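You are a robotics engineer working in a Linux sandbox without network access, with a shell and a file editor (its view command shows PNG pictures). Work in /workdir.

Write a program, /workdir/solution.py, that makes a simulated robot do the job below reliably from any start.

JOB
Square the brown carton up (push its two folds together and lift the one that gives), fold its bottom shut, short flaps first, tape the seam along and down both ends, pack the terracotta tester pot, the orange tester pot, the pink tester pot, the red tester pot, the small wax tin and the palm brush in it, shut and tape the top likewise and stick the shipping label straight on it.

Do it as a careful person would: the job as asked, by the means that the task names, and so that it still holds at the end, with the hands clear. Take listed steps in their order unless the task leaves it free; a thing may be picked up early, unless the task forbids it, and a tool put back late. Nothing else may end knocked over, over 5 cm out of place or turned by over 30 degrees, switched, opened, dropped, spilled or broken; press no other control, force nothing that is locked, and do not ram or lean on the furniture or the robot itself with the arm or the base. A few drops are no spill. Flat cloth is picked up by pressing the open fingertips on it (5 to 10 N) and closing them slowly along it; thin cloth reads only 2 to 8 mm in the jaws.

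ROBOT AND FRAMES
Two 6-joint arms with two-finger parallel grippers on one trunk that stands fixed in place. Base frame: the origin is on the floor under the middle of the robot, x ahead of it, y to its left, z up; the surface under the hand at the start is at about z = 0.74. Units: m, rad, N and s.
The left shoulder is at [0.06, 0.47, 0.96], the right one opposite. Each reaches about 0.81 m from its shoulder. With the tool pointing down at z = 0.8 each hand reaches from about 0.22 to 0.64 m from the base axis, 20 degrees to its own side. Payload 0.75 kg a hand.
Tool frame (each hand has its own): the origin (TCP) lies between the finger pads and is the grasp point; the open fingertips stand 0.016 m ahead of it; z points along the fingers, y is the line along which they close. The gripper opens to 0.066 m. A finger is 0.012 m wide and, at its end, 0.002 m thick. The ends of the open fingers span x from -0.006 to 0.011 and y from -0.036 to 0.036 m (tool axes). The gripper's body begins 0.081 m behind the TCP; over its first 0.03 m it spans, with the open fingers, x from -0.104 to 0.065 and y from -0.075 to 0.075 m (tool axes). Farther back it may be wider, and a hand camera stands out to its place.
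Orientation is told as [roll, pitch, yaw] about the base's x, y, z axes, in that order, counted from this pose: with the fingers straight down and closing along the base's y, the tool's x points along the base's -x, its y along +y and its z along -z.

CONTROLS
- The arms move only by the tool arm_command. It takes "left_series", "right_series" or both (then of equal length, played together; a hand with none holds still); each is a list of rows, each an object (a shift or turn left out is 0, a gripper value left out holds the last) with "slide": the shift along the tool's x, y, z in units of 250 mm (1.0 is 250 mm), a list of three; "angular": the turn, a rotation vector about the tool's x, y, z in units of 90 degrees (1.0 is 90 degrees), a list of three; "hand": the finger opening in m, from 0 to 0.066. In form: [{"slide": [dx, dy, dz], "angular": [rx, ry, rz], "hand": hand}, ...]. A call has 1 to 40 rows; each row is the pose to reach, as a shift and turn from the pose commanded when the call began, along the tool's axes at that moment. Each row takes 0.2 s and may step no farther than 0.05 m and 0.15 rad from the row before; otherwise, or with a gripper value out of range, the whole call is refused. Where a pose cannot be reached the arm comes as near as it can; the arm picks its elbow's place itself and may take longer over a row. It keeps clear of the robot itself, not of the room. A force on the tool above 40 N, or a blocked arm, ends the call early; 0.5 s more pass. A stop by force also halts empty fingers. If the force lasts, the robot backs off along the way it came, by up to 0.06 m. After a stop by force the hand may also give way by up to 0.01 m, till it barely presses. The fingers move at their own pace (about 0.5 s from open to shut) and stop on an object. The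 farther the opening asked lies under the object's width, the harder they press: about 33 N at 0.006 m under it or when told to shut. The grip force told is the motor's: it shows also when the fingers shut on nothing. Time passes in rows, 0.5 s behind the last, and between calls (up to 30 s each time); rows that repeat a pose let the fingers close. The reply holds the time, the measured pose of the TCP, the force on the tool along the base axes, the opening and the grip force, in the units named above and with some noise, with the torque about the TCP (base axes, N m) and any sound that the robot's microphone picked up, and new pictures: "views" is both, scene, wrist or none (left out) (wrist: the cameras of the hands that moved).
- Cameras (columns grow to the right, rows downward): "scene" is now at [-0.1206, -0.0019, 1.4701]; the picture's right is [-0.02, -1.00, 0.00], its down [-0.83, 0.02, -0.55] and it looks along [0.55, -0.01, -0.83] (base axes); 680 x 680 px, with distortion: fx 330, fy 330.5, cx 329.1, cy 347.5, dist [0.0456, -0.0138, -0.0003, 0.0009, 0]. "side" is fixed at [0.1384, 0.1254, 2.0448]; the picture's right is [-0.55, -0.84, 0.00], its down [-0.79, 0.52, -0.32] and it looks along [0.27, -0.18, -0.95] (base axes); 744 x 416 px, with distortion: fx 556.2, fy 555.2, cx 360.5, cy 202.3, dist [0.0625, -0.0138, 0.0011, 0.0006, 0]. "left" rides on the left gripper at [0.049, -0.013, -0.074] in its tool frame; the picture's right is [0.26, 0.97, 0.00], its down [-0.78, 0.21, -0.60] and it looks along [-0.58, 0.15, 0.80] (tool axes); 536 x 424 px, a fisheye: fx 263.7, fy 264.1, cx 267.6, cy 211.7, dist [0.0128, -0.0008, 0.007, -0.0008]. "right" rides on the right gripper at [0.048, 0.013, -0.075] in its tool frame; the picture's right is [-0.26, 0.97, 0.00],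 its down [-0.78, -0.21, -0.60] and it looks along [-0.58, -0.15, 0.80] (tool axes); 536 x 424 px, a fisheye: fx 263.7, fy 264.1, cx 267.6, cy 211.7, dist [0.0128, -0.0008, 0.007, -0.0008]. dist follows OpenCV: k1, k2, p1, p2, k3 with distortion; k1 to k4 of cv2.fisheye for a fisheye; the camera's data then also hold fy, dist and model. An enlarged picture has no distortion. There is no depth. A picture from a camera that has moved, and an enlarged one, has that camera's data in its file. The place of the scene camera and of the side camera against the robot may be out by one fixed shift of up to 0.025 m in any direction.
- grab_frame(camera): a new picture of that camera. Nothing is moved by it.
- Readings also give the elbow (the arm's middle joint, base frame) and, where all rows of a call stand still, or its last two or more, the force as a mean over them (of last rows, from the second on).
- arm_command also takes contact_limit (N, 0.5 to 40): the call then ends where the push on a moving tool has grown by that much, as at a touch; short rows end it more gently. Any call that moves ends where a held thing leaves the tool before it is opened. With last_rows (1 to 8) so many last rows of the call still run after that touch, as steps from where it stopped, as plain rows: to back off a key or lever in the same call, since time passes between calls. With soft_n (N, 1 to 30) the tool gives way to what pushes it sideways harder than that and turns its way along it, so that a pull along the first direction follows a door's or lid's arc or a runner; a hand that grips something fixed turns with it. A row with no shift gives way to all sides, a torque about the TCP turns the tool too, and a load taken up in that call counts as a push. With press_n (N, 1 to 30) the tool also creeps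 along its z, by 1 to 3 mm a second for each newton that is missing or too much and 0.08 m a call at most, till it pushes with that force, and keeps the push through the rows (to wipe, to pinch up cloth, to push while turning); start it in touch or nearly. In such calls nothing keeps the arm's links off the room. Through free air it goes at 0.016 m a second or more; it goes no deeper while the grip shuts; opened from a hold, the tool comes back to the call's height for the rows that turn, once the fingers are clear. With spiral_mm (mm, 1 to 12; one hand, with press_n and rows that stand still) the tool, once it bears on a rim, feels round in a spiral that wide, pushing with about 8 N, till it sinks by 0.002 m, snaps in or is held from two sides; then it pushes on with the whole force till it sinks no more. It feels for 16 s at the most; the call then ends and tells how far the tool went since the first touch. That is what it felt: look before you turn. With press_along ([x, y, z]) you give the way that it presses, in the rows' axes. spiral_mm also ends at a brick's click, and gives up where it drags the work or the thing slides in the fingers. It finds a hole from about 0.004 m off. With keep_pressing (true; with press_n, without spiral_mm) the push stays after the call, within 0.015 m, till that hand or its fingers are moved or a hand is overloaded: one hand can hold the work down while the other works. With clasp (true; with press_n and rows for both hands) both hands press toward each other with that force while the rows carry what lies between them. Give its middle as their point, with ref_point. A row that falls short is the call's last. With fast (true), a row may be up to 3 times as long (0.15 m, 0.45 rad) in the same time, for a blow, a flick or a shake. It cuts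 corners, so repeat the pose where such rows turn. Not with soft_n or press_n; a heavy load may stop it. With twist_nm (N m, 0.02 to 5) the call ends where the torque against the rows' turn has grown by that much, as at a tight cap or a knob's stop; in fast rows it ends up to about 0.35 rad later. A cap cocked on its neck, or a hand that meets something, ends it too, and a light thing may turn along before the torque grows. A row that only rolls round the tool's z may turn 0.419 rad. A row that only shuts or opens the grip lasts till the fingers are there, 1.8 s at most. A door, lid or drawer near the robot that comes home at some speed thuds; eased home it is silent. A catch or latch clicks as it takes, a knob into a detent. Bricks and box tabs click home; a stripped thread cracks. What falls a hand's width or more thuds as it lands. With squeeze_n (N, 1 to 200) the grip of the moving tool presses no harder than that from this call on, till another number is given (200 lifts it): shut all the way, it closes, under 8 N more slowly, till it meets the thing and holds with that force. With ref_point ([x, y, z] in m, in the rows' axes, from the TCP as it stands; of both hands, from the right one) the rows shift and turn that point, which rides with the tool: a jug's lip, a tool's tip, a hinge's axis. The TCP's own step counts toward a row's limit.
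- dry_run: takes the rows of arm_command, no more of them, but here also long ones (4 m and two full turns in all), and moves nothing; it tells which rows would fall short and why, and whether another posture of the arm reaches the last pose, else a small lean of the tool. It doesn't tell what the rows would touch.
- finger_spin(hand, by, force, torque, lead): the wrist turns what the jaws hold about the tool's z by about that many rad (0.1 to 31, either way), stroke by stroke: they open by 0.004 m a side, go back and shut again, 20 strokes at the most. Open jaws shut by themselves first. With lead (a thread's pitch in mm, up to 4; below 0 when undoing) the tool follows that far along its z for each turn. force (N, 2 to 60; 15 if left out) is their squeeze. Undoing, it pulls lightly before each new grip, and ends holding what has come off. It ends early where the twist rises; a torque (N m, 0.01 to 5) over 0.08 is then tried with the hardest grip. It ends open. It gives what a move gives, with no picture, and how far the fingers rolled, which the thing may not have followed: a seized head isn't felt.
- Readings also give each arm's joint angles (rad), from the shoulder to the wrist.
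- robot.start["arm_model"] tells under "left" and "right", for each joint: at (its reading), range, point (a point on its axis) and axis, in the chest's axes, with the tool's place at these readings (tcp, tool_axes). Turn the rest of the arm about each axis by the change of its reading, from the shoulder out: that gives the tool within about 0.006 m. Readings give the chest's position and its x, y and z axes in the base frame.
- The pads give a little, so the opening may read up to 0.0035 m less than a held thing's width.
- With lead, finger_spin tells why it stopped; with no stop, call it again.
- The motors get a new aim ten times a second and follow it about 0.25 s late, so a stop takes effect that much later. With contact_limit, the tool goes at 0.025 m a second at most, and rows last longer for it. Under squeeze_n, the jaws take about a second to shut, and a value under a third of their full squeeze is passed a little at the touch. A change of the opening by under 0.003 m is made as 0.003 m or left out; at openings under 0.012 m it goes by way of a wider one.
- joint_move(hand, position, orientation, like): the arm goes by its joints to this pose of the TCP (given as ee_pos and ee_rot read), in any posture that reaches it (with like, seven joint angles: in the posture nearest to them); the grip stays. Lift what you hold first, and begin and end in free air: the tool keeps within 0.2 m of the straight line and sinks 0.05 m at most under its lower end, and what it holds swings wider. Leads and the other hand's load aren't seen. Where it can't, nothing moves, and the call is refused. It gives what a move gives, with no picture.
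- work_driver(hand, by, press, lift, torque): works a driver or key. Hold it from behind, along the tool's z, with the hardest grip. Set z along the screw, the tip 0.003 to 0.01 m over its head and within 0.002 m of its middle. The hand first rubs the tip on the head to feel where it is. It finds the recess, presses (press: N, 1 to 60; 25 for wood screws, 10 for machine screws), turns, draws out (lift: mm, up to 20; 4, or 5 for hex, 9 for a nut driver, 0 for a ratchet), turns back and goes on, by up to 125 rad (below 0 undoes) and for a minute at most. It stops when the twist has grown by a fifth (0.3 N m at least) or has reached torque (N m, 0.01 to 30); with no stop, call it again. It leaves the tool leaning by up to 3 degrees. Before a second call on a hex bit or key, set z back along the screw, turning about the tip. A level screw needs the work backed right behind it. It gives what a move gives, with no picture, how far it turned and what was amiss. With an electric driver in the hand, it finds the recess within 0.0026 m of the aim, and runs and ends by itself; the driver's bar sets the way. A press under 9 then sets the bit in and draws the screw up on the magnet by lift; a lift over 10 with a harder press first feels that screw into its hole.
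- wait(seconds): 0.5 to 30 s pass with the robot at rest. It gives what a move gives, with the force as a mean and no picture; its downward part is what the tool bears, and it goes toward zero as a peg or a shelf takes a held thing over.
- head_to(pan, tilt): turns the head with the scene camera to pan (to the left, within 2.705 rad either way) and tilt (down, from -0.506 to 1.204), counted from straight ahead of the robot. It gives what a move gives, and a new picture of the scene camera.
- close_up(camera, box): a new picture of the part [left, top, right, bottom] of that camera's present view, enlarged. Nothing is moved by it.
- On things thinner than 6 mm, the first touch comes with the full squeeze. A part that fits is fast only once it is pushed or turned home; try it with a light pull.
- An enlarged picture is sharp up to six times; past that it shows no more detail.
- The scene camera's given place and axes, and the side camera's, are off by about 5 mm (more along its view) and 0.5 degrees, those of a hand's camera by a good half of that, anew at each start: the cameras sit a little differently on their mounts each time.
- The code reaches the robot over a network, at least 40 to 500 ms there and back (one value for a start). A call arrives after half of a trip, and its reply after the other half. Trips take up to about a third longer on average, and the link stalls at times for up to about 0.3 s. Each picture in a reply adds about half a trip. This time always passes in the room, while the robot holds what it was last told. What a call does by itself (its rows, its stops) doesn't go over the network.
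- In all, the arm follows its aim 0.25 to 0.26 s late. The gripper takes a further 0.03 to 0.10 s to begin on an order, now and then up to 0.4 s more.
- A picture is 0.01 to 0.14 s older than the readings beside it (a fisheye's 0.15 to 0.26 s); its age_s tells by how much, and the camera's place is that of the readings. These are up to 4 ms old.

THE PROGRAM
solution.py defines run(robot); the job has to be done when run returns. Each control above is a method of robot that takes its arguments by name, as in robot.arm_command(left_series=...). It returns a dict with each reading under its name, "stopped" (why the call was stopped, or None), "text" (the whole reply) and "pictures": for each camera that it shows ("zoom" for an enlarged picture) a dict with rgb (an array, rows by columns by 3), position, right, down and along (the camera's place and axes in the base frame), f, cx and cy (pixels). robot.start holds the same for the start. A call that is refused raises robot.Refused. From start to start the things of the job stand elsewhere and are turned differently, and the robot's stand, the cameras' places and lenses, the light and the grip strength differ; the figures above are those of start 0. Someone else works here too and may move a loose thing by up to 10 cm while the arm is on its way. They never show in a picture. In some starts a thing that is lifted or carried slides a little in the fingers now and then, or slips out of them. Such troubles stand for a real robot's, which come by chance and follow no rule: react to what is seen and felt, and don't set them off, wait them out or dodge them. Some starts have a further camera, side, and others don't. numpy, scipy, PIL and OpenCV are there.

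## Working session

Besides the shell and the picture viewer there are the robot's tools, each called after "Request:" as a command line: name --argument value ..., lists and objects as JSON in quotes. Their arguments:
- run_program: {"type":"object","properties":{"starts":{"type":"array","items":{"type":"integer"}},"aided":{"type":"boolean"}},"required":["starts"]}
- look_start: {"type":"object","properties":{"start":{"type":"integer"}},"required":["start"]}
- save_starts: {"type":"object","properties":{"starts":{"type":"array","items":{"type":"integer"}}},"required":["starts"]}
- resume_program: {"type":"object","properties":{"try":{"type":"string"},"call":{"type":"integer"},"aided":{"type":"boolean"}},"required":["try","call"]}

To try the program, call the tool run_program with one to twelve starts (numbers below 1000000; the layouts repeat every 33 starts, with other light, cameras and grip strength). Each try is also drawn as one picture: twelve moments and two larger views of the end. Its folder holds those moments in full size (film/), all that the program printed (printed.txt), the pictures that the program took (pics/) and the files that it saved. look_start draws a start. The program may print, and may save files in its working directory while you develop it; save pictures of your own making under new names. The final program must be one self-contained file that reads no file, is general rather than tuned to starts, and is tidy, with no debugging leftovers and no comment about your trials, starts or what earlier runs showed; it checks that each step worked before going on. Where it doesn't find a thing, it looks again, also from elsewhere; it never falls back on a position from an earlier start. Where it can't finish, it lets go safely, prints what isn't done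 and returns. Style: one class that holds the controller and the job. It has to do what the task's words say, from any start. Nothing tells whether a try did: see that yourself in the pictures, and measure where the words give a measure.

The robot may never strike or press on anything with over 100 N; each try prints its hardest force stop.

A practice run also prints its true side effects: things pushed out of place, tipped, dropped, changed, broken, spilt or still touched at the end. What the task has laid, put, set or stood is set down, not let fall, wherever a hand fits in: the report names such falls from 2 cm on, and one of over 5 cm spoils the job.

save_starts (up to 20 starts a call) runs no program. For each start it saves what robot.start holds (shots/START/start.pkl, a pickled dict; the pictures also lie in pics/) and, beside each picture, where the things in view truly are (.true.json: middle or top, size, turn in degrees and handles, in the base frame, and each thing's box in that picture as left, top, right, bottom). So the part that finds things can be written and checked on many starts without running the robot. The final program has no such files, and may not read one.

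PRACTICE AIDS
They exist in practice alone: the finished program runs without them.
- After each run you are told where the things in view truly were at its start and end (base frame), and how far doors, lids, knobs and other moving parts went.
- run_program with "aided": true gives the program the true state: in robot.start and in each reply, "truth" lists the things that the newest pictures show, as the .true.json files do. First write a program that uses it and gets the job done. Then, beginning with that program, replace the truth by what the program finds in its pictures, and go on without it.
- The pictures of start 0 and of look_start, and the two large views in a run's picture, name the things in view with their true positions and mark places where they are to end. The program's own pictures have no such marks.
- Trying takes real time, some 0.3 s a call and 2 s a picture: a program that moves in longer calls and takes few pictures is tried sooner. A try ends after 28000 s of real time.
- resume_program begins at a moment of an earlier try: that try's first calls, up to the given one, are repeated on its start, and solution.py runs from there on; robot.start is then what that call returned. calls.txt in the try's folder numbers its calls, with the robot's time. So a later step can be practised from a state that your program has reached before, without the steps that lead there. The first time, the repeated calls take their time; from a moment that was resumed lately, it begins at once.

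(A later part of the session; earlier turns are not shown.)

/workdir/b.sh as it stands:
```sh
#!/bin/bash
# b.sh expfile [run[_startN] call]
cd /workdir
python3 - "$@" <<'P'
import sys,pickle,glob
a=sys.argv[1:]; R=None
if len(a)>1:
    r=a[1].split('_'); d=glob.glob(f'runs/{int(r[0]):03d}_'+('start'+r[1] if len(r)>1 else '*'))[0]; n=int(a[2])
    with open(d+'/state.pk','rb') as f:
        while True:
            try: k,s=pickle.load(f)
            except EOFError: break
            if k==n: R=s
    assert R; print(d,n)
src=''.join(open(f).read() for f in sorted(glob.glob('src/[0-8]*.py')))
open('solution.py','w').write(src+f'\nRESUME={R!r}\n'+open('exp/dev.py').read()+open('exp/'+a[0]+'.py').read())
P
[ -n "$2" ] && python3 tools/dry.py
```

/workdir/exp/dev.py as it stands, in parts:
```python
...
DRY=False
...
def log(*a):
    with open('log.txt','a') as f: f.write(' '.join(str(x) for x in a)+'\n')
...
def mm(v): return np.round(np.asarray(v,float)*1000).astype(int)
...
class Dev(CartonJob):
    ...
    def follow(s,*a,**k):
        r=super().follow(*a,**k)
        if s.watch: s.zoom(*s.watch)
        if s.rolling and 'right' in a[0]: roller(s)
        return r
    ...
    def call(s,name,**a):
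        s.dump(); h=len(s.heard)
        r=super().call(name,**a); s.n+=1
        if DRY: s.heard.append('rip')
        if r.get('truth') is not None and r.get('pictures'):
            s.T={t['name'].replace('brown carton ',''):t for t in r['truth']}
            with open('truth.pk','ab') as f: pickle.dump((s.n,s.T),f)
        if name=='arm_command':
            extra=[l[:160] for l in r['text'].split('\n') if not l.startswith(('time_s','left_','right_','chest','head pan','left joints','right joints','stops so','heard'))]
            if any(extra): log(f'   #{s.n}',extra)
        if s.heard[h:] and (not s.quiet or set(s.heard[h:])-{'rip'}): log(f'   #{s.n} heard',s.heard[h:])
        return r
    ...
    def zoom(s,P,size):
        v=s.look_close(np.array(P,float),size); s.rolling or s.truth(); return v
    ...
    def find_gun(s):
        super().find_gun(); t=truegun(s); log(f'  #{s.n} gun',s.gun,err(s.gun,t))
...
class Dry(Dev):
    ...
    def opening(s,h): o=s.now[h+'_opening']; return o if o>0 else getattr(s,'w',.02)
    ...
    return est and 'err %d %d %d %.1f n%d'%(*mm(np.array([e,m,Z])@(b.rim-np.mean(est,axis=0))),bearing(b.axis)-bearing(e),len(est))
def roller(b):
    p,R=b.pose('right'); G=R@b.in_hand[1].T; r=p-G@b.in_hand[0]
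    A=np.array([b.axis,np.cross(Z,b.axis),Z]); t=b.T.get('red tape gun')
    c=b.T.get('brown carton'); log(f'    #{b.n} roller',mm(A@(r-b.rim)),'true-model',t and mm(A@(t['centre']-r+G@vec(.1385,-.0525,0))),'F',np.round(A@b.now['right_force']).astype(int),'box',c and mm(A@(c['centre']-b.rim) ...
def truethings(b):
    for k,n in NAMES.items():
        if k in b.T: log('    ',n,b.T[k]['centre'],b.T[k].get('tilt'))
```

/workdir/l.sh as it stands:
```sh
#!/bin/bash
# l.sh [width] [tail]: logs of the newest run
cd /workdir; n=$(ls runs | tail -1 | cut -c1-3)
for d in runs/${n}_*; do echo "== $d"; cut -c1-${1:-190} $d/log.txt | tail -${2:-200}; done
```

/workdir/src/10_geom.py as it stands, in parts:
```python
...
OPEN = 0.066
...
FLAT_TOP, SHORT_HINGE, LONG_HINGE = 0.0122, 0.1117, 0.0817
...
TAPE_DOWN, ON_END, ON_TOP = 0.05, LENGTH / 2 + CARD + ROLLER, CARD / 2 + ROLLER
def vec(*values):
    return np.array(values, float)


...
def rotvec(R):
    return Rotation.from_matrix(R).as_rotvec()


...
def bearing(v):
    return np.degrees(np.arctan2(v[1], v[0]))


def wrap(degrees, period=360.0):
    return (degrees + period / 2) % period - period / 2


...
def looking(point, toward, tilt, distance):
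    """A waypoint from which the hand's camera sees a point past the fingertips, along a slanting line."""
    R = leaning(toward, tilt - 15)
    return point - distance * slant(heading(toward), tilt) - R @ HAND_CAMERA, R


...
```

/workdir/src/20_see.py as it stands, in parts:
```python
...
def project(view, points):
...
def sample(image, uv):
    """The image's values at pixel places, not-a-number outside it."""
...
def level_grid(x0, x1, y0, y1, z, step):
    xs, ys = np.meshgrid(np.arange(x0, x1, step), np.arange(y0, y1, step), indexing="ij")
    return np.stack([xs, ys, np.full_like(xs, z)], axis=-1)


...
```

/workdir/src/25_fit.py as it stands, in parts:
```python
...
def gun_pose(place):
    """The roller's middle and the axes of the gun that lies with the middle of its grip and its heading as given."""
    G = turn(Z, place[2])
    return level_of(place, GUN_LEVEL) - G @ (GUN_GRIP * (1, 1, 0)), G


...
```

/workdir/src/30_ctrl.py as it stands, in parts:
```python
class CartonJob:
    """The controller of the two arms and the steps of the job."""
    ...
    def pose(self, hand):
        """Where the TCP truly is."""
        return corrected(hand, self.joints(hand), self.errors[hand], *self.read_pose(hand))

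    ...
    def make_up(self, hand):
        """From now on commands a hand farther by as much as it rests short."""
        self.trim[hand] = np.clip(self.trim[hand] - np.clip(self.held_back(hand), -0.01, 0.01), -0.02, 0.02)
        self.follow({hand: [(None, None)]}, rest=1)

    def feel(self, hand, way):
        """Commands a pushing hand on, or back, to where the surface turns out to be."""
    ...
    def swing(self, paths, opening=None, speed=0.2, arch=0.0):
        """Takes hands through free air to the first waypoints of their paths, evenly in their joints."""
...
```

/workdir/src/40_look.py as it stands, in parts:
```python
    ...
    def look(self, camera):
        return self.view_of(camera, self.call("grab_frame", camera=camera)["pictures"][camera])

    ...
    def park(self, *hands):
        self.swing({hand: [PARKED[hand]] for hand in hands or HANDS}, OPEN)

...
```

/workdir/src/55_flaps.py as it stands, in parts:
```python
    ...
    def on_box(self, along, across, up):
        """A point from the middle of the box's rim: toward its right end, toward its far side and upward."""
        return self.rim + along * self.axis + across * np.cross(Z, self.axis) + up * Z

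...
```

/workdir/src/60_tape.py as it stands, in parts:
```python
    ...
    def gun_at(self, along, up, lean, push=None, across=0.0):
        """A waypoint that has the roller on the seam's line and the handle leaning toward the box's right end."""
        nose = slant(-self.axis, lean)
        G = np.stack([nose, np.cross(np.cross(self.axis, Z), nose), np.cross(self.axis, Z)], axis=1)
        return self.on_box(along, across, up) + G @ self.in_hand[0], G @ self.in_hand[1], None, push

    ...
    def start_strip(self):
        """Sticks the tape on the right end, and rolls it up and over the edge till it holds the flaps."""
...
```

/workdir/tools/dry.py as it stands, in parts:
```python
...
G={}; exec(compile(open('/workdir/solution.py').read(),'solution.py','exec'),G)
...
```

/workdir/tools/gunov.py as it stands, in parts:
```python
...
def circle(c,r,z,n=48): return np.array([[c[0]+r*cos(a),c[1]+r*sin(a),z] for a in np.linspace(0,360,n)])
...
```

View /workdir/tmp/m.png

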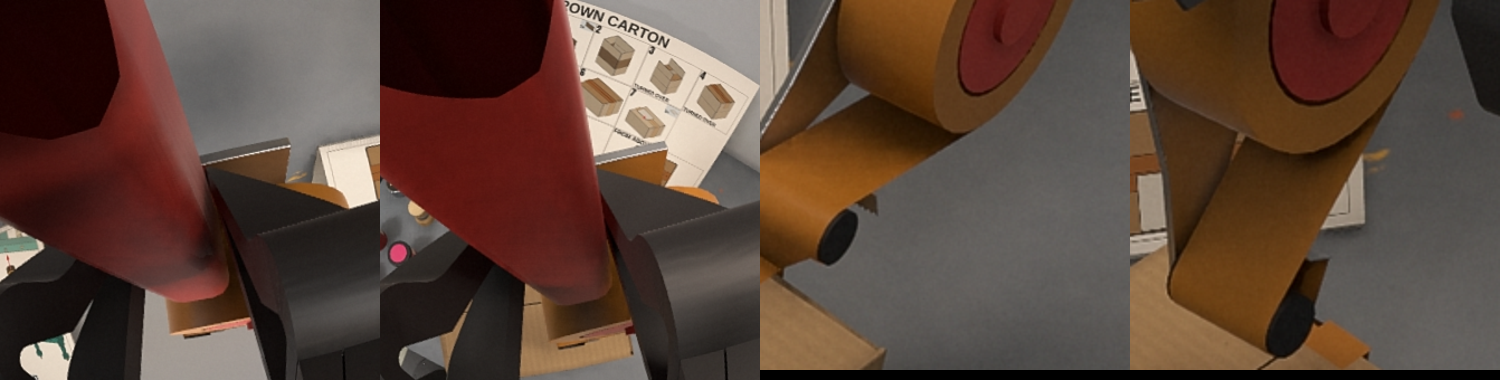

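```bash
cd /workdir; python3 - <<'P'
from tools.ed import *
cut('exp/dev.py','def roller(b):','def truethings','''def roller(b):
    p,R=b.pose('right'); G=R@b.in_hand[1].T; r=p-G@b.in_hand[0]
    A=np.array([b.axis,np.cross(Z,b.axis),Z]); t=b.T.get('red tape gun'); s=''
    if t and t.get('handles'):
        def res(v):
            H=G@Rotation.from_rotvec(v).as_matrix()
            return np.r_[(H@vec(-.0935,-.018,0)-(vec(*t['handles'][0])-t['centre']))/.0005,(np.degrees(np.arccos(H[2,2]))-t['tilt'])/.3,wrap(bearing(H[:,0])-t['yaw'])*np.hypot(*H[:2,0])/.3,v/.2]
        H=G@Rotation.from_rotvec(least_squares(res,np.zeros(3)).x).as_matrix(); tr=t['centre']+H@vec(.1385,-.0525,0)
        s=f"true {mm(A@(tr-b.rim))} ax {np.round(np.degrees((A@H[:,2])[[0,2]])).astype(int)} lean {np.degrees(np.arctan2(-(A@H)[0,0],-(A@H)[2,0])):.0f} rot {np.round(np.degrees(rotvec(G.T@H))).astype(int)}"
    F=[v for k,v in b.T.items() if k.endswith(' flap') and abs(v['pivot'][2]-b.rim[2])<.02]
    e=[mm((vec(*v['pivot'])-b.rim)@b.axis-np.sign((vec(*v['pivot'])-b.rim)@b.axis)*SHORT_HINGE*(abs(vec(*v['axis'])@b.axis)<.5)) for v in F]
    log(f'  #{b.n}',mm(A@(r-b.rim)),s,'F',np.round(A@b.now['right_force']).astype(int),'box',e and int(np.mean(e)),'o%.1f'%(b.opening('right')*1e3),*b.heard[getattr(b,'hn',0):]); b.hn=len(b.heard)
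''')
sub('exp/dev.py',"if s.heard[h:] and (","if s.heard[h:] and not s.rolling and (")
P
cat > exp/e64.py <<'P'
def script(b):
    b.rolling=True; b.watch=(b.on_box(.08,0,.04),.6); b.heard.clear()
    b.start_strip()
P
./b.sh e64 89_5 288
```

```text
runs/089_start5 288
DRY t=35 ok
```

Request:
resume_program --try "089_start5" --call 288 --aided true

```text
start 5: the program ran to its end; ended at 651 s after 22 calls; force stops 0; side effects: kit carton back bottom is still touched; kit carton front bottom is still touched; kit gun is still touched; picture: runs/091_start5/film.png
truly, at the start (base frame, m): brown carton middle [0.415, -0.157, 0.742], turned -89.0 degrees; terracotta tester pot middle [0.312, 0.012, 0.766], turned 170.0 degrees; brown carton inside top [0.371, -0.158, 0.823], turned -89.0 degrees; orange tester pot middle [0.302, 0.126, 0.766], turned -67.0 degrees; pink tester pot middle [0.39, 0.06, 0.766], turned 115.0 degrees; red tester pot middle [0.393, 0.14, 0.766], turned 125.0 degrees; small wax tin middle [0.515, 0.155, 0.754], turned 127.0 degrees; palm brush middle [0.484, 0.015, 0.771], turned -109.0 degrees; shipping label middle [0.63, 0.098, 0.815], turned -81.0 degrees; label feeder middle [0.655, 0.102, 0.777], turned -81.0 degrees; brown carton left bottom flap middle [0.327, -0.129, 0.748], turned to 0.0 degrees (shut 90.0, open 0.0); brown carton front bottom flap middle [0.324, -0.159, 0.742], turned to 0.0 degrees (shut 90.0, open 0.0); brown carton left wall middle [0.414, -0.126, 0.748], turned to 2.0 degrees (shut 90.0, open 0.0); brown carton back bottom flap middle [0.328, -0.319, 0.751], turned to 0.0 degrees (shut 90.0, open 0.0); brown carton left top flap middle [0.502, -0.124, 0.748], turned to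 0.0 degrees (shut 90.0, open 0.0); brown carton back wall middle [0.419, -0.316, 0.751], turned to 178.0 degrees (shut 90.0, open 0.0)
truly, at the end (base frame, m): brown carton middle [0.325, -0.23, 0.871], turned -59.0 degrees; terracotta tester pot middle [0.595, -0.028, 0.766], turned 122.0 degrees; brown carton inside top [0.395, -0.187, 0.916], turned -59.0 degrees; orange tester pot middle [0.302, 0.126, 0.766], turned -67.0 degrees; pink tester pot middle [0.39, 0.06, 0.766], turned 115.0 degrees; red tester pot middle [0.393, 0.14, 0.766], turned 125.0 degrees; small wax tin middle [0.515, 0.155, 0.754], turned 127.0 degrees; palm brush middle [0.478, 0.067, 0.771], turned -107.0 degrees; shipping label middle [0.63, 0.098, 0.815], turned -81.0 degrees; brown carton left bottom flap middle [0.358, -0.123, 0.918], turned to 90.0 degrees (shut 90.0, open 0.0); brown carton back bottom flap middle [0.427, -0.161, 0.922], turned to 90.3 degrees (shut 90.0, open 0.0); red tape gun middle [0.421, -0.237, 1.086], turned -89.0 degrees; brown carton front bottom flap middle [0.36, -0.209, 0.922], turned to 90.3 degrees (shut 90.0, open 0.0); brown carton left wall middle [0.336, -0.089, 0.871], turned to 92.1 degrees (shut 90.0, open 0.0); brown carton back wall middle [0.462, -0.14, 0.871], turned to 87.9 degrees (shut 90.0, open 0.0); brown carton right bottom flap middle [0.429, -0.247, 0.918], turned to 90.0 degrees (shut 90.0, open 0.0)
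truly, parts that move: brown carton left bottom flap turns from 90 (shut) to 0 (open) degrees: 0 at the start, 0 to 90 on the way, 90 at the end; brown carton front bottom flap turns from 90 (shut) to 0 (open) degrees: 0 at the start, 0 to 90.3 on the way, 90.3 at the end; brown carton left wall turns from 90 (shut) to 0 (open) degrees: 2 at the start, 2 to 92.3 on the way, 92.1 at the end; brown carton back bottom flap turns from 90 (shut) to 0 (open) degrees: 0 at the start, 0 to 90.3 on the way, 90.3 at the end; brown carton left top flap turns from 90 (shut) to 0 (open) degrees: 0 at the start, 0 to 0.3 on the way, 0.3 at the end; brown carton back wall turns from 90 (shut) to 0 (open) degrees: 178 at the start, 87.7 to 178 on the way, 87.9 at the end; brown carton right bottom flap turns from 90 (shut) to 0 (open) degrees: 90 at the start, 88.7 to 90 on the way, 90 at the end; brown carton right wall turns from 90 (shut) to 0 (open) degrees: 92.1 at the start, 92.1 to 92.1 on the way, 92.1 at the end
```

```bash
cd /workdir; ./l.sh 150 40 | grep -v "^  @"; ./b.sh e64 89_9 568
```

```text
== runs/091_start5
#288 t=618 real=0 > start_strip
  #293 [140  -2 -56] true [146 -21 -50] ax [5 5] lean 50 rot [ 0 -7  0] F [1 0 0] box 5 o21.8
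  #295 [140   1 -50] true [146 -20 -42] ax [6 5] lean 51 rot [ 0 -7 -1] F [ 2  1 -9] box 5 o21.8
  #297 [125   2 -48] true [131 -20 -40] ax [6 5] lean 51 rot [ 0 -8  0] F [13  7 -7] box 3 o21.8
  #299 [122   3   3] true [127 -18  11] ax [5 5] lean 47 rot [ 0 -8  0] F [ 5  0 -6] box 3 o21.8
  #301 [122  -2  21] true [128 -22  29] ax [4 7] lean 35 rot [ 1 -7  0] F [ 3  1 -8] box 3 o21.8
  #304 [106  -4  19] true [103 -25  23] ax [-3  8] lean -19 rot [ 1 -8 -1] F [ 2 -3 -4] box 3 o21.8
  #306 [106  -1  25] true [103 -21  30] ax [-3  8] lean -19 rot [ 1 -8 -1] F [ 0 -8 -8] box 3 o21.8
  #308 [100  -1  12] true [ 97 -24  18] ax [-5  9] lean -18 rot [ 1 -8  0] F [1 3 6] box 3 o21.8
  #310 [53 -3 12] true [ 50 -25  18] ax [-4  9] lean -16 rot [ 1 -8  0] F [ 3 -5 -1] box 3 o21.8
#310 !! start_strip: the tape didn't take on the box
line 1818, in run line 1860, in script line 1459, in start_strip RuntimeError: the tape didn't take on the box
end #310 t=651 real=60
runs/089_start9 568
DRY t=36 ok
```

Request:
resume_program --try "089_start9" --call 568 --aided true

```text
start 9: the program ran to its end; ended at 1360 s after 24 calls; force stops 0; side effects: kit carton back top is still touched; kit carton front top is still touched; kit gun is still touched; picture: runs/092_start9/film.png
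truly, at the start (base frame, m): terracotta tester pot middle [0.323, 0.061, 0.766], turned -97.0 degrees; brown carton inside top [0.356, -0.091, 0.823], turned -90.0 degrees; orange tester pot middle [0.298, 0.155, 0.766], turned -130.0 degrees; pink tester pot middle [0.401, 0.088, 0.766], turned 135.0 degrees; red tester pot middle [0.386, 0.173, 0.766], turned -68.0 degrees; small wax tin middle [0.499, 0.183, 0.754], turned -93.0 degrees; palm brush middle [0.518, 0.104, 0.771], turned -68.0 degrees; shipping label middle [0.611, 0.14, 0.815], turned -100.0 degrees; brown carton left bottom flap middle [0.313, -0.061, 0.748], turned to 0.0 degrees (shut 90.0, open 0.0); brown carton front bottom flap middle [0.309, -0.091, 0.742], turned to 0.0 degrees (shut 90.0, open 0.0); brown carton left wall middle [0.4, -0.061, 0.748], turned to 2.0 degrees (shut 90.0, open 0.0); brown carton back bottom flap middle [0.308, -0.251, 0.751], turned to 0.0 degrees (shut 90.0, open 0.0); brown carton back wall middle [0.399, -0.251, 0.751], turned to 178.0 degrees (shut 90.0, open 0.0); brown carton left top flap middle [0.488, -0.062, 0.748], turned to 0.0 degrees (shut 90.0, open 0.0); brown carton front top flap middle [0.492, -0.092, 0.742], turned to 0.0 degrees (shut 90.0, open 0.0); brown carton back top flap middle [0.49, -0.252, 0.751], turned to 0.0 degrees (shut 90.0, open 0.0)
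truly, at the end (base frame, m): brown carton middle [0.472, -0.144, 0.792], turned -60.0 degrees; terracotta tester pot middle [0.445, -0.173, 0.769], turned -139.0 degrees; brown carton inside top [0.401, -0.185, 0.748], turned -60.0 degrees; orange tester pot middle [0.368, -0.212, 0.769], turned 28.0 degrees; pink tester pot middle [0.465, -0.221, 0.773], turned 65.0 degrees; red tester pot middle [0.401, -0.264, 0.773], turned 132.0 degrees; small wax tin middle [0.405, -0.115, 0.761], turned -83.0 degrees; palm brush middle [0.339, -0.157, 0.778], turned 8.0 degrees; shipping label middle [0.611, 0.14, 0.815], turned -100.0 degrees; brown carton left top flap middle [0.367, -0.125, 0.839], turned to 90.0 degrees (shut 90.0, open 0.0); brown carton front top flap middle [0.437, -0.165, 0.843], turned to 90.3 degrees (shut 90.0, open 0.0); brown carton back top flap middle [0.368, -0.21, 0.843], turned to 90.3 degrees (shut 90.0, open 0.0); red tape gun middle [0.434, -0.238, 1.007], turned -61.0 degrees; brown carton left wall middle [0.346, -0.091, 0.792], turned to 88.3 degrees (shut 90.0, open 0.0); brown carton left bottom flap middle [0.367, -0.125, 0.745], turned to 89.7 degrees (shut 90.0, open 0.0); brown carton back wall middle [0.333, -0.231, 0.792], turned to 91.7 degrees (shut 90.0, open 0.0)
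truly, parts that move: brown carton left bottom flap turns from 90 (shut) to 0 (open) degrees: 0 at the start, 0 to 107.6 on the way, 89.7 at the end; brown carton front bottom flap turns from 90 (shut) to 0 (open) degrees: 0 at the start, 0 to 90.3 on the way, 90 at the end; brown carton left wall turns from 90 (shut) to 0 (open) degrees: 2 at the start, 2 to 135 on the way, 88.3 at the end; brown carton back bottom flap turns from 90 (shut) to 0 (open) degrees: 0 at the start, 0 to 90.3 on the way, 90 at the end; brown carton back wall turns from 90 (shut) to 0 (open) degrees: 178 at the start, 45 to 178 on the way, 91.7 at the end; brown carton left top flap turns from 90 (shut) to 0 (open) degrees: 0 at the start, 0 to 102.8 on the way, 90 at the end; brown carton front top flap turns from 90 (shut) to 0 (open) degrees: 0 at the start, -4.3 to 90.3 on the way, 90.3 at the end; brown carton back top flap turns from 90 (shut) to 0 (open) degrees: 0 at the start, -0.5 to 90.3 on the way, 90.3 at the end
```

```bash
cd /workdir; ./l.sh 150 40 | grep -v "^  @"
```

```text
== runs/092_start9
#568 t=1318 real=0 > start_strip
  #573 [142  -2 -54] true [142  11 -48] ax [-1 -1] lean 51 rot [ 0  2 -1] F [ 1  1 -1] box 7 o22.0
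  #575 [138   0 -52] true [138  12 -47] ax [-1 -1] lean 51 rot [-1  2 -1] F [ 6  4 -9] box 7 o22.0
  #577 [127  -2 -48] true [134   8 -55] ax [-1 -1] lean 47 rot [-1  2  3] F [12  6 -8] box 7 o22.7 rip
  #579 [120  -2  -7] true [133   3 -20] ax [ 2 -2] lean 40 rot [-3  1  6] F [ 8  3 -9] box 7 o23.1
  #581 [122  -2  22] true [126  14  18] ax [-2 -2] lean 33 rot [0 4 2] F [ 5  6 -7] box 7 o22.2
  #584 [108  -4  21] true [116   8  16] ax [ 0 -2] lean -21 rot [1 3 2] F [ 3 -6 -5] box 7 o22.0
  #586 [106  -1  24] true [112  12  20] ax [-1 -2] lean -21 rot [1 2 1] F [ 2 -8 -7] box 7 o22.0
  #588 [101   4  19] true [109  13  16] ax [-2 -2] lean -20 rot [1 2 2] F [1 2 9] box 7 o22.0 snap rip
  #590 [98 -2 20] true [104   7  16] ax [-1 -1] lean -19 rot [0 2 1] F [ 1  0 -4] box 7 o22.0
  #592 [56  0 19] true [63  6 16] ax [-1  0] lean -19 rot [0 1 2] F [ 4 -4  1] box 7 o22.0 rip
#592 !! start_strip: the tape didn't take on the box
line 1818, in run line 1860, in script line 1459, in start_strip RuntimeError: the tape didn't take on the box
end #592 t=1359 real=76
```

```bash
cd /workdir; grep -E "lay_down|take_gun" runs/089_start6/log.txt | head -2 | cut -c1-60; cat > exp/e65.py <<'P'
def script(b):
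    b.find_gun(); roller,G=gun_pose(b.gun); out=[]
    for toward,tilt in ((70,45),(-60,45),(0,20)):
        b.swing({'right':[looking(roller-.02*Z,b.gun[2]+toward,tilt,.15)]},OPEN); v=b.look('right'); v['smooth']=v['rgb'].astype(np.float32)
        for z in (-.0245,.026):
            g=level_grid(-.07,.03,-.04,.06,z,.0004)[::-1,::-1]
            im=np.nan_to_num(sample(v['smooth'],project(v,roller+g@G.T))); im=np.clip(255*(im/255)**.6,0,255).astype(np.uint8)
            cv2.circle(im,(150,75),30,(0,255,0),1); out.append(im)
    cv2.imwrite('nose.png',cv2.resize(np.vstack([np.hstack(out[::2]),np.hstack(out[1::2])])[...,::-1],None,fx=1.6,fy=1.6))
    b.park()
P
n=$(grep lay_down runs/089_start6/log.txt | head -1 | cut -d' ' -f1 | tr -d '#'); echo $n; ./b.sh e65 89_6 $n
```

```text
#166 t=363 real=278 > take_gun
#235 t=522 real=450 > lay_down [ 0.46  -0.14   0.823] [ 0.29
235
runs/089_start6 235
DRY t=24 ok
```

Request:
resume_program --try "089_start6" --call 235 --aided true

```text
start 6: the program ran to its end; ended at 555 s after 16 calls; force stops 0; side effects: none; picture: runs/093_start6/film.png
truly, at the start (base frame, m): brown carton middle [0.378, -0.126, 0.742], turned -78.0 degrees; terracotta tester pot middle [0.315, 0.048, 0.766], turned 80.0 degrees; brown carton inside top [0.334, -0.135, 0.823], turned -78.0 degrees; orange tester pot middle [0.475, 0.074, 0.766], turned -94.0 degrees; pink tester pot middle [0.388, 0.109, 0.766], turned 28.0 degrees; red tester pot middle [0.405, 0.188, 0.766], turned -114.0 degrees; small wax tin middle [0.492, 0.171, 0.754], turned 120.0 degrees; palm brush middle [0.575, 0.195, 0.771], turned -142.0 degrees; shipping label middle [0.58, 0.09, 0.815], turned -91.0 degrees; brown carton left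 bottom flap middle [0.286, -0.114, 0.748], turned to 0.0 degrees (shut 90.0, open 0.0); brown carton front bottom flap middle [0.288, -0.145, 0.742], turned to 0.0 degrees (shut 90.0, open 0.0); brown carton left wall middle [0.371, -0.096, 0.748], turned to 2.0 degrees (shut 90.0, open 0.0); brown carton back bottom flap middle [0.322, -0.301, 0.751], turned to 0.0 degrees (shut 90.0, open 0.0); brown carton back wall middle [0.411, -0.282, 0.751], turned to 178.0 degrees (shut 90.0, open 0.0); brown carton left top flap middle [0.457, -0.078, 0.748], turned to 0.0 degrees (shut 90.0, open 0.0); brown carton front top flap middle [0.467, -0.106, 0.742], turned to 0.0 degrees (shut 90.0, open 0.0)
truly, at the end (base frame, m): brown carton middle [0.323, -0.223, 0.871], turned -60.0 degrees; terracotta tester pot middle [0.313, 0.129, 0.766], turned 86.0 degrees; brown carton inside top [0.394, -0.182, 0.916], turned -60.0 degrees; orange tester pot middle [0.475, 0.074, 0.766], turned -94.0 degrees; pink tester pot middle [0.388, 0.109, 0.766], turned 28.0 degrees; red tester pot middle [0.405, 0.188, 0.766], turned -114.0 degrees; small wax tin middle [0.492, 0.171, 0.754], turned 120.0 degrees; palm brush middle [0.575, 0.195, 0.771], turned -142.0 degrees; shipping label middle [0.58, 0.09, 0.815], turned -91.0 degrees; brown carton right wall middle [0.451, -0.281, 0.871], turned to 88.2 degrees (shut 90.0, open 0.0); spindle middle [0.365, -0.765, 0.808], turned -90.0 degrees; brown carton right bottom flap middle [0.432, -0.245, 0.918], turned to 90.0 degrees (shut 90.0, open 0.0); red tape gun middle [0.495, -0.546, 0.769], turned 2.0 degrees; brown carton front bottom flap middle [0.358, -0.203, 0.922], turned to 90.2 degrees (shut 90.0, open 0.0); brown carton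 right top flap middle [0.451, -0.281, 0.784], turned to -0.0 degrees (shut 90.0, open 0.0); spindle middle [0.365, -0.825, 0.808], turned -90.0 degrees
truly, parts that move: brown carton left bottom flap turns from 90 (shut) to 0 (open) degrees: 0 at the start, 0 to 104.7 on the way, 90 at the end; brown carton front bottom flap turns from 90 (shut) to 0 (open) degrees: 0 at the start, 0 to 90.3 on the way, 90.2 at the end; brown carton left wall turns from 90 (shut) to 0 (open) degrees: 2 at the start, 2 to 134.4 on the way, 88.2 at the end; brown carton back bottom flap turns from 90 (shut) to 0 (open) degrees: 0 at the start, 0 to 90.3 on the way, 90.3 at the end; brown carton back wall turns from 90 (shut) to 0 (open) degrees: 178 at the start, 45.6 to 178 on the way, 91.8 at the end; brown carton left top flap turns from 90 (shut) to 0 (open) degrees: 0 at the start, 0 to 0 on the way, -0 at the end; brown carton front top flap turns from 90 (shut) to 0 (open) degrees: 0 at the start, -4.1 to 0.7 on the way, -0.2 at the end; brown carton back top flap turns from 90 (shut) to 0 (open) degrees: 0 at the start, 0 to 3.5 on the way, 2.1 at the end
```

View /workdir/runs/093_start6/nose.png

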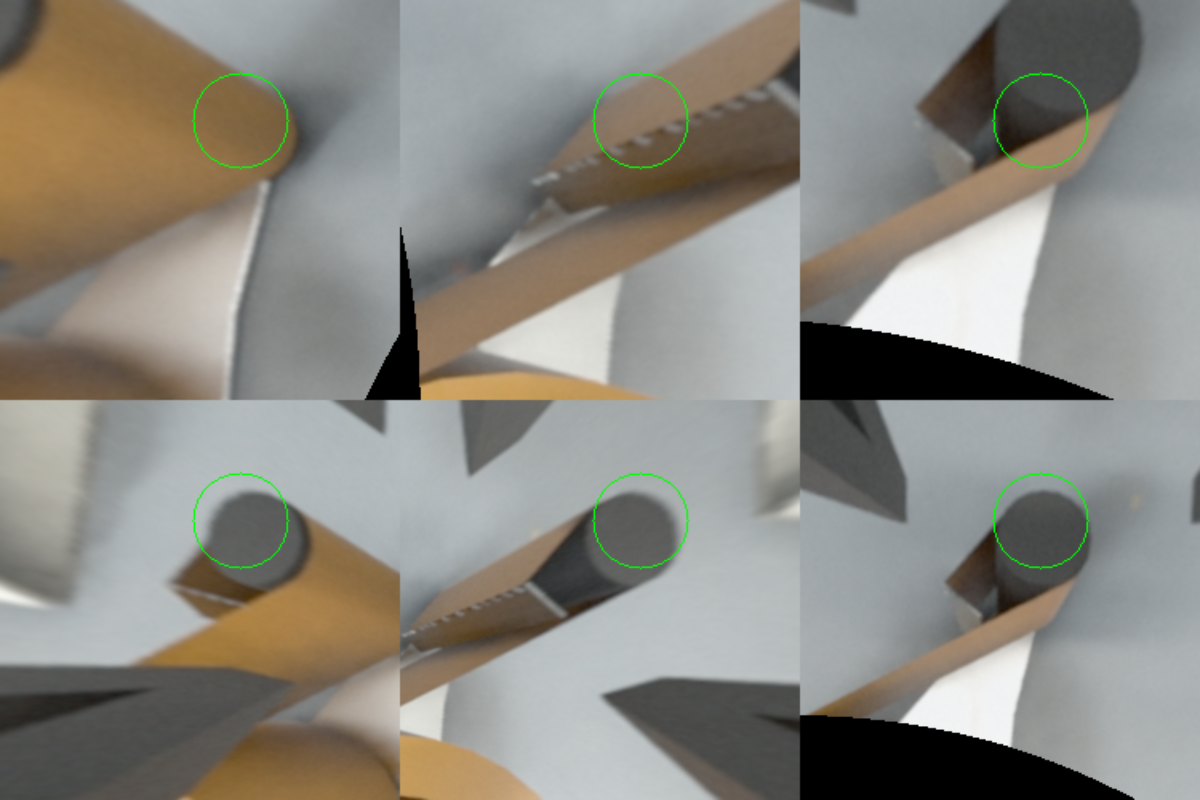

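```bash
cd /workdir; python3 - <<'P'
from tools.ed import *
sub('exp/dev.py',"tr=t['centre']+H@vec(.1385,-.0525,0)","tr=t['centre']+H@vec(.1385,-.0525,0); b.true_hand=(H.T@(p-tr),H.T@R)",
"def truethings","""def fixgun(b):
    b.zoom(b.on_box(.08,0,.04),.6); roller(b); b.in_hand=b.true_hand; b.contact['right']=-b.in_hand[1].T@b.in_hand[0]
def truethings""")
P
cat > exp/e66.py <<'P'
def script(b):
    b.rolling=True; b.heard.clear(); b.rim=b.rim+.007*b.axis+.004*np.cross(Z,b.axis)
    def see(t=''):
        b.zoom(b.on_box(.08,0,.04),.5); t and log(t); roller(b)
    def go(al,ac,up,lean=25,**k): CartonJob.follow(b,{'right':[b.gun_at(al,up,lean,0,ac)]},**{'speed':.04,**k})
    b.swing({'right':[b.gun_at(0.2, 0.06, 50), b.gun_at(0.13, -TAPE_DOWN, 50), b.gun_at(0.12, 0.03, 35)]})
    go(.1,-.04,.04,speed=.1); DRY or fixgun(b)
    go(.1,-.04,ON_TOP+.006); b.make_up('right'); see('above')
    pa=lambda: (b.sent['right'][1].T@-Z).tolist()
    go(.1,-.04,ON_TOP+.006,rest=8,press_n=2,press_along=pa()); log([l for l in b.now['text'].split('\n') if not l.startswith(('left_','right_','chest','head'))]); see('pressed')
    go(.1,-.04,ON_TOP+.006,rest=2); see('null')
    go(.07,-.04,ON_TOP+.006,press_n=2,press_along=pa(),speed=.02); see('forward')
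    go(.076,-.04,ON_TOP+.006,press_n=2,press_along=pa(),speed=.02); see('back 6')
    go(.06,-.04,ON_TOP+.006,press_n=2,press_along=pa(),speed=.02); see('forward')
    go(.06,-.025,ON_TOP+.006,press_n=2,press_along=pa(),speed=.02); see('aside')
    go(.06,-.025,ON_TOP+.03); see('up')
    go(.2,-.025,ON_TOP+.08,speed=.1); see('away')
P
./b.sh e66 89_9 568
```

```text
runs/089_start9 568
DRY t=32 ok
```

Request:
resume_program --try "089_start9" --call 568 --aided true

```text
start 9: the program ran to its end; ended at 1357 s after 24 calls; force stops 0; side effects: kit carton back top is still touched; kit carton front top is still touched; kit gun is still touched; picture: runs/094_start9/film.png
truly, at the start (base frame, m): terracotta tester pot middle [0.323, 0.061, 0.766], turned -97.0 degrees; brown carton inside top [0.356, -0.091, 0.823], turned -90.0 degrees; orange tester pot middle [0.298, 0.155, 0.766], turned -130.0 degrees; pink tester pot middle [0.401, 0.088, 0.766], turned 135.0 degrees; red tester pot middle [0.386, 0.173, 0.766], turned -68.0 degrees; small wax tin middle [0.499, 0.183, 0.754], turned -93.0 degrees; palm brush middle [0.518, 0.104, 0.771], turned -68.0 degrees; shipping label middle [0.611, 0.14, 0.815], turned -100.0 degrees; brown carton left bottom flap middle [0.313, -0.061, 0.748], turned to 0.0 degrees (shut 90.0, open 0.0); brown carton front bottom flap middle [0.309, -0.091, 0.742], turned to 0.0 degrees (shut 90.0, open 0.0); brown carton left wall middle [0.4, -0.061, 0.748], turned to 2.0 degrees (shut 90.0, open 0.0); brown carton back bottom flap middle [0.308, -0.251, 0.751], turned to 0.0 degrees (shut 90.0, open 0.0); brown carton back wall middle [0.399, -0.251, 0.751], turned to 178.0 degrees (shut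 90.0, open 0.0); brown carton left top flap middle [0.488, -0.062, 0.748], turned to 0.0 degrees (shut 90.0, open 0.0); brown carton front top flap middle [0.492, -0.092, 0.742], turned to 0.0 degrees (shut 90.0, open 0.0); brown carton back top flap middle [0.49, -0.252, 0.751], turned to 0.0 degrees (shut 90.0, open 0.0)
truly, at the end (base frame, m): brown carton middle [0.472, -0.144, 0.792], turned -60.0 degrees; shipping label middle [0.611, 0.14, 0.815], turned -100.0 degrees; brown carton left top flap middle [0.368, -0.126, 0.839], turned to 90.0 degrees (shut 90.0, open 0.0); brown carton front top flap middle [0.437, -0.165, 0.843], turned to 90.3 degrees (shut 90.0, open 0.0); brown carton back top flap middle [0.368, -0.21, 0.843], turned to 90.3 degrees (shut 90.0, open 0.0); red tape gun middle [0.536, -0.464, 1.009], turned 121.0 degrees; brown carton left wall middle [0.346, -0.091, 0.792], turned to 88.3 degrees (shut 90.0, open 0.0); brown carton back wall middle [0.333, -0.231, 0.792], turned to 91.7 degrees (shut 90.0, open 0.0); brown carton right top flap middle [0.438, -0.249, 0.839], turned to 90.0 degrees (shut 90.0, open 0.0); brown carton right wall middle [0.459, -0.284, 0.792], turned to 88.3 degrees (shut 90.0, open 0.0); label feeder middle [0.636, 0.136, 0.777], turned -100.0 degrees; carton leaflet middle [0.79, -0.183, 0.873], turned -95.0 degrees; spindle middle [0.365, -0.765, 0.808], turned -90.0 degrees
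truly, parts that move: brown carton left bottom flap turns from 90 (shut) to 0 (open) degrees: 0 at the start, 0 to 0 on the way, 0 at the end; brown carton front bottom flap turns from 90 (shut) to 0 (open) degrees: 0 at the start, 0 to 0 on the way, 0 at the end; brown carton left wall turns from 90 (shut) to 0 (open) degrees: 2 at the start, 2 to 88.3 on the way, 88.3 at the end; brown carton back bottom flap turns from 90 (shut) to 0 (open) degrees: 0 at the start, 0 to 0 on the way, 0 at the end; brown carton back wall turns from 90 (shut) to 0 (open) degrees: 178 at the start, 91.7 to 178 on the way, 91.7 at the end; brown carton left top flap turns from 90 (shut) to 0 (open) degrees: 0 at the start, 0 to 90 on the way, 90 at the end; brown carton front top flap turns from 90 (shut) to 0 (open) degrees: 0 at the start, 0 to 90.3 on the way, 90.3 at the end; brown carton back top flap turns from 90 (shut) to 0 (open) degrees: 0 at the start, 0 to 90.3 on the way, 90.3 at the end
```

```bash
cd /workdir; ./l.sh 420 60 | grep -v "^  @" | paste -sd' ' | sed 's/  #/\n#/g'; tail -n 12 runs/094_start9/calls.txt | tr '\n' ' ' | cut -c1-300
```

```text
== runs/094_start9 
#573 [ 99 -40  38] true [101 -27  39] ax [-2 -1] lean 25 rot [1 3 0] F [ 5  6 -5] box 0 o22.0 
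#575 [100 -40  19] true [101 -27  39] ax [-2 -1] lean 25 rot [2 3 0] F [-6 -6 -6] box 0 o22.0 above 
#576 [100 -40  19] true [ 98 -42  20] ax [2 0] lean 26 rot [-2  0 -1] F [-6 -6 -6] box 0 o22.0 ['time_s: 1341.0', "right joints allow a turn about the tool's z of: [1.047, -4.887]"] pressed 
#578 [102 -34  16] true [100 -34  18] ax [0 0] lean 26 rot [ 0  0 -1] F [-1  2  2] box 0 o22.0 null 
#580 [103 -34  16] true [101 -34  17] ax [0 0] lean 26 rot [0 0 0] F [0 1 2] box 0 o22.0 forward 
#582 [ 72 -33  13] true [ 66 -37  18] ax [1 0] lean 28 rot [-2 -1 -2] F [6 6 1] box 0 o22.0 back 6 
#584 [ 74 -34  11] true [ 65 -38  18] ax [1 0] lean 30 rot [-2 -1 -3] F [-5 -5  1] box 0 o22.2 forward 
#586 [ 60 -31   8] true [ 49 -36  19] ax [0 0] lean 31 rot [-2 -1 -4] F [5 5 2] box 0 o22.4 aside 
#588 [ 60 -17   1] true [ 43 -28  18] ax [-2  5] lean 34 rot [ 2 -5 -7] F [-1 -7  2] box 0 o23.3 up 
#590 [ 58 -26  14] true [ 52 -28  19] ax [2 0] lean 28 rot [-2  0 -2] F [ 0  0 -9] box 0 o22.0 away 
#592 [201 -24  62] true [198 -25  64] ax [1 0] lean 26 rot [-1  0 -1] F [-7 -7 -6] box 0 o22.0 end #592 t=1356 real=85
581 1345.6 s arm_command 582 1345.9 s close_up 583 1347.3 s arm_command 584 1347.5 s close_up 585 1349.3 s arm_command 586 1349.6 s close_up 587 1351.4 s arm_command 588 1351.7 s close_up 589 1353.3 s arm_command 590 1353.6 s close_up 591 1356.1 s arm_command 592 1356.4 s close_up 
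```

```bash
cd /workdir; python3 tools/m.py last -k zoom -c 5 -s 300
```

```text
runs/094_start9 10
```

View /workdir/tmp/m.png

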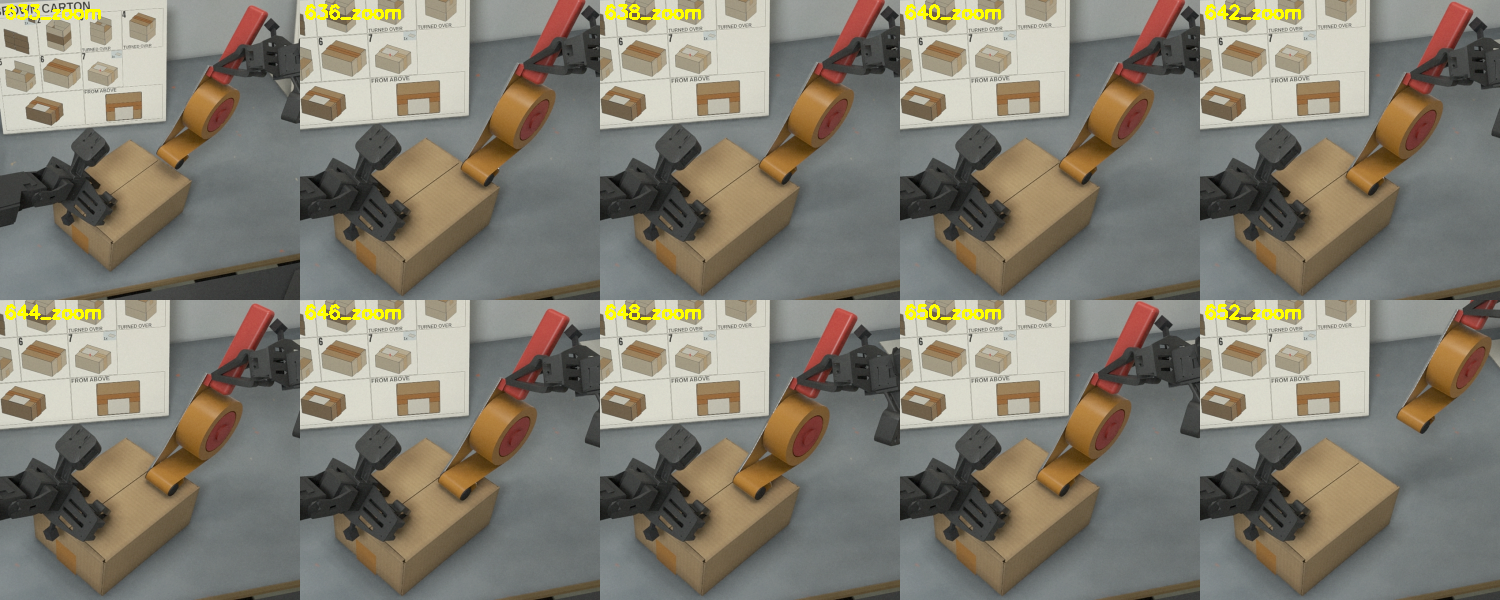

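```bash
cd /workdir; sed -i 's/tr=t\[.centre.\]+H@vec(.1385,-.0525,0)/tr=t["centre"]+H@vec(.142,-.050,0)/' exp/dev.py; cat > exp/e66.py <<'P'
def script(b):
    b.rolling=True; b.heard.clear(); b.rim=b.rim+.007*b.axis+.004*np.cross(Z,b.axis)
    def see(t=''):
        b.zoom(b.on_box(.08,0,.04),.5); t and log(t); roller(b)
    def go(al,ac,up,lean=20,**k): CartonJob.follow(b,{'right':[b.gun_at(al,up,lean,0,ac)]},**{'speed':.04,**k})
    b.swing({'right':[b.gun_at(0.2, 0.06, 50), b.gun_at(0.13, -TAPE_DOWN, 50), b.gun_at(0.12, 0.03, 35)]})
    go(.1,0,.04,speed=.1); DRY or fixgun(b)
    go(.1,0,ON_TOP+.006); b.make_up('right')
    for d in (0,2,4,6): go(.1,0,ON_TOP-d/1000,rest=1); see(f'depth {d}')
    z=ON_TOP-.006
    go(.085,0,z); see('forward')
    go(.093,0,z); see('back 8')
    go(.075,0,z); see('forward')
    go(.072,.007,z); see('aside 7')
    go(.068,.014,z); see('aside 14')
    go(.06,0,z); see('aside 0')
    go(.06,0,z+.016); go(.03,0,z+.016); see('hop')
    go(.03,0,z); see('touch')
    for l in (28,34,40): go(.03-l/4000,0,z,l); see(f'lean {l}')
    go(.03,0,.04); go(.2,0,ON_TOP+.08,speed=.1); see('away')
P
./b.sh e66 89_9 568
```

```text
runs/089_start9 568
DRY t=42 ok
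```

Request:
resume_program --try "089_start9" --call 568 --aided true

```text
start 9: the program ran to its end; ended at 1371 s after 41 calls; force stops 0; side effects: kit carton back top is still touched; kit carton front top is still touched; kit gun is still touched; picture: runs/095_start9/film.png
truly, at the start (base frame, m): terracotta tester pot middle [0.323, 0.061, 0.766], turned -97.0 degrees; brown carton inside top [0.356, -0.091, 0.823], turned -90.0 degrees; orange tester pot middle [0.298, 0.155, 0.766], turned -130.0 degrees; pink tester pot middle [0.401, 0.088, 0.766], turned 135.0 degrees; red tester pot middle [0.386, 0.173, 0.766], turned -68.0 degrees; small wax tin middle [0.499, 0.183, 0.754], turned -93.0 degrees; palm brush middle [0.518, 0.104, 0.771], turned -68.0 degrees; shipping label middle [0.611, 0.14, 0.815], turned -100.0 degrees; brown carton left bottom flap middle [0.313, -0.061, 0.748], turned to 0.0 degrees (shut 90.0, open 0.0); brown carton front bottom flap middle [0.309, -0.091, 0.742], turned to 0.0 degrees (shut 90.0, open 0.0); brown carton left wall middle [0.4, -0.061, 0.748], turned to 2.0 degrees (shut 90.0, open 0.0); brown carton back bottom flap middle [0.308, -0.251, 0.751], turned to 0.0 degrees (shut 90.0, open 0.0); brown carton back wall middle [0.399, -0.251, 0.751], turned to 178.0 degrees (shut 90.0, open 0.0); brown carton left top flap middle [0.488, -0.062, 0.748], turned to 0.0 degrees (shut 90.0, open 0.0); brown carton front top flap middle [0.492, -0.092, 0.742], turned to 0.0 degrees (shut 90.0, open 0.0); brown carton back top flap middle [0.49, -0.252, 0.751], turned to 0.0 degrees (shut 90.0, open 0.0)
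truly, at the end (base frame, m): brown carton middle [0.472, -0.144, 0.792], turned -60.0 degrees; shipping label middle [0.611, 0.14, 0.815], turned -100.0 degrees; brown carton left top flap middle [0.368, -0.126, 0.839], turned to 90.0 degrees (shut 90.0, open 0.0); brown carton front top flap middle [0.437, -0.165, 0.843], turned to 90.3 degrees (shut 90.0, open 0.0); brown carton back top flap middle [0.368, -0.21, 0.843], turned to 90.3 degrees (shut 90.0, open 0.0); red tape gun middle [0.554, -0.443, 1.049], turned 122.0 degrees; brown carton left wall middle [0.346, -0.091, 0.792], turned to 88.3 degrees (shut 90.0, open 0.0); brown carton back wall middle [0.333, -0.231, 0.792], turned to 91.7 degrees (shut 90.0, open 0.0); brown carton right top flap middle [0.438, -0.249, 0.839], turned to 90.0 degrees (shut 90.0, open 0.0); brown carton right wall middle [0.459, -0.284, 0.792], turned to 88.3 degrees (shut 90.0, open 0.0); label feeder middle [0.636, 0.136, 0.777], turned -100.0 degrees; carton leaflet middle [0.79, -0.183, 0.873], turned -95.0 degrees
truly, parts that move: brown carton left bottom flap turns from 90 (shut) to 0 (open) degrees: 0 at the start, 0 to 0 on the way, 0 at the end; brown carton front bottom flap turns from 90 (shut) to 0 (open) degrees: 0 at the start, 0 to 0 on the way, 0 at the end; brown carton left wall turns from 90 (shut) to 0 (open) degrees: 2 at the start, 2 to 88.3 on the way, 88.3 at the end; brown carton back bottom flap turns from 90 (shut) to 0 (open) degrees: 0 at the start, 0 to 0 on the way, 0 at the end; brown carton back wall turns from 90 (shut) to 0 (open) degrees: 178 at the start, 91.7 to 178 on the way, 91.7 at the end; brown carton left top flap turns from 90 (shut) to 0 (open) degrees: 0 at the start,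 0 to 90 on the way, 90 at the end; brown carton front top flap turns from 90 (shut) to 0 (open) degrees: 0 at the start, 0 to 90.3 on the way, 90.3 at the end; brown carton back top flap turns from 90 (shut) to 0 (open) degrees: 0 at the start, 0 to 90.3 on the way, 90.3 at the end
```

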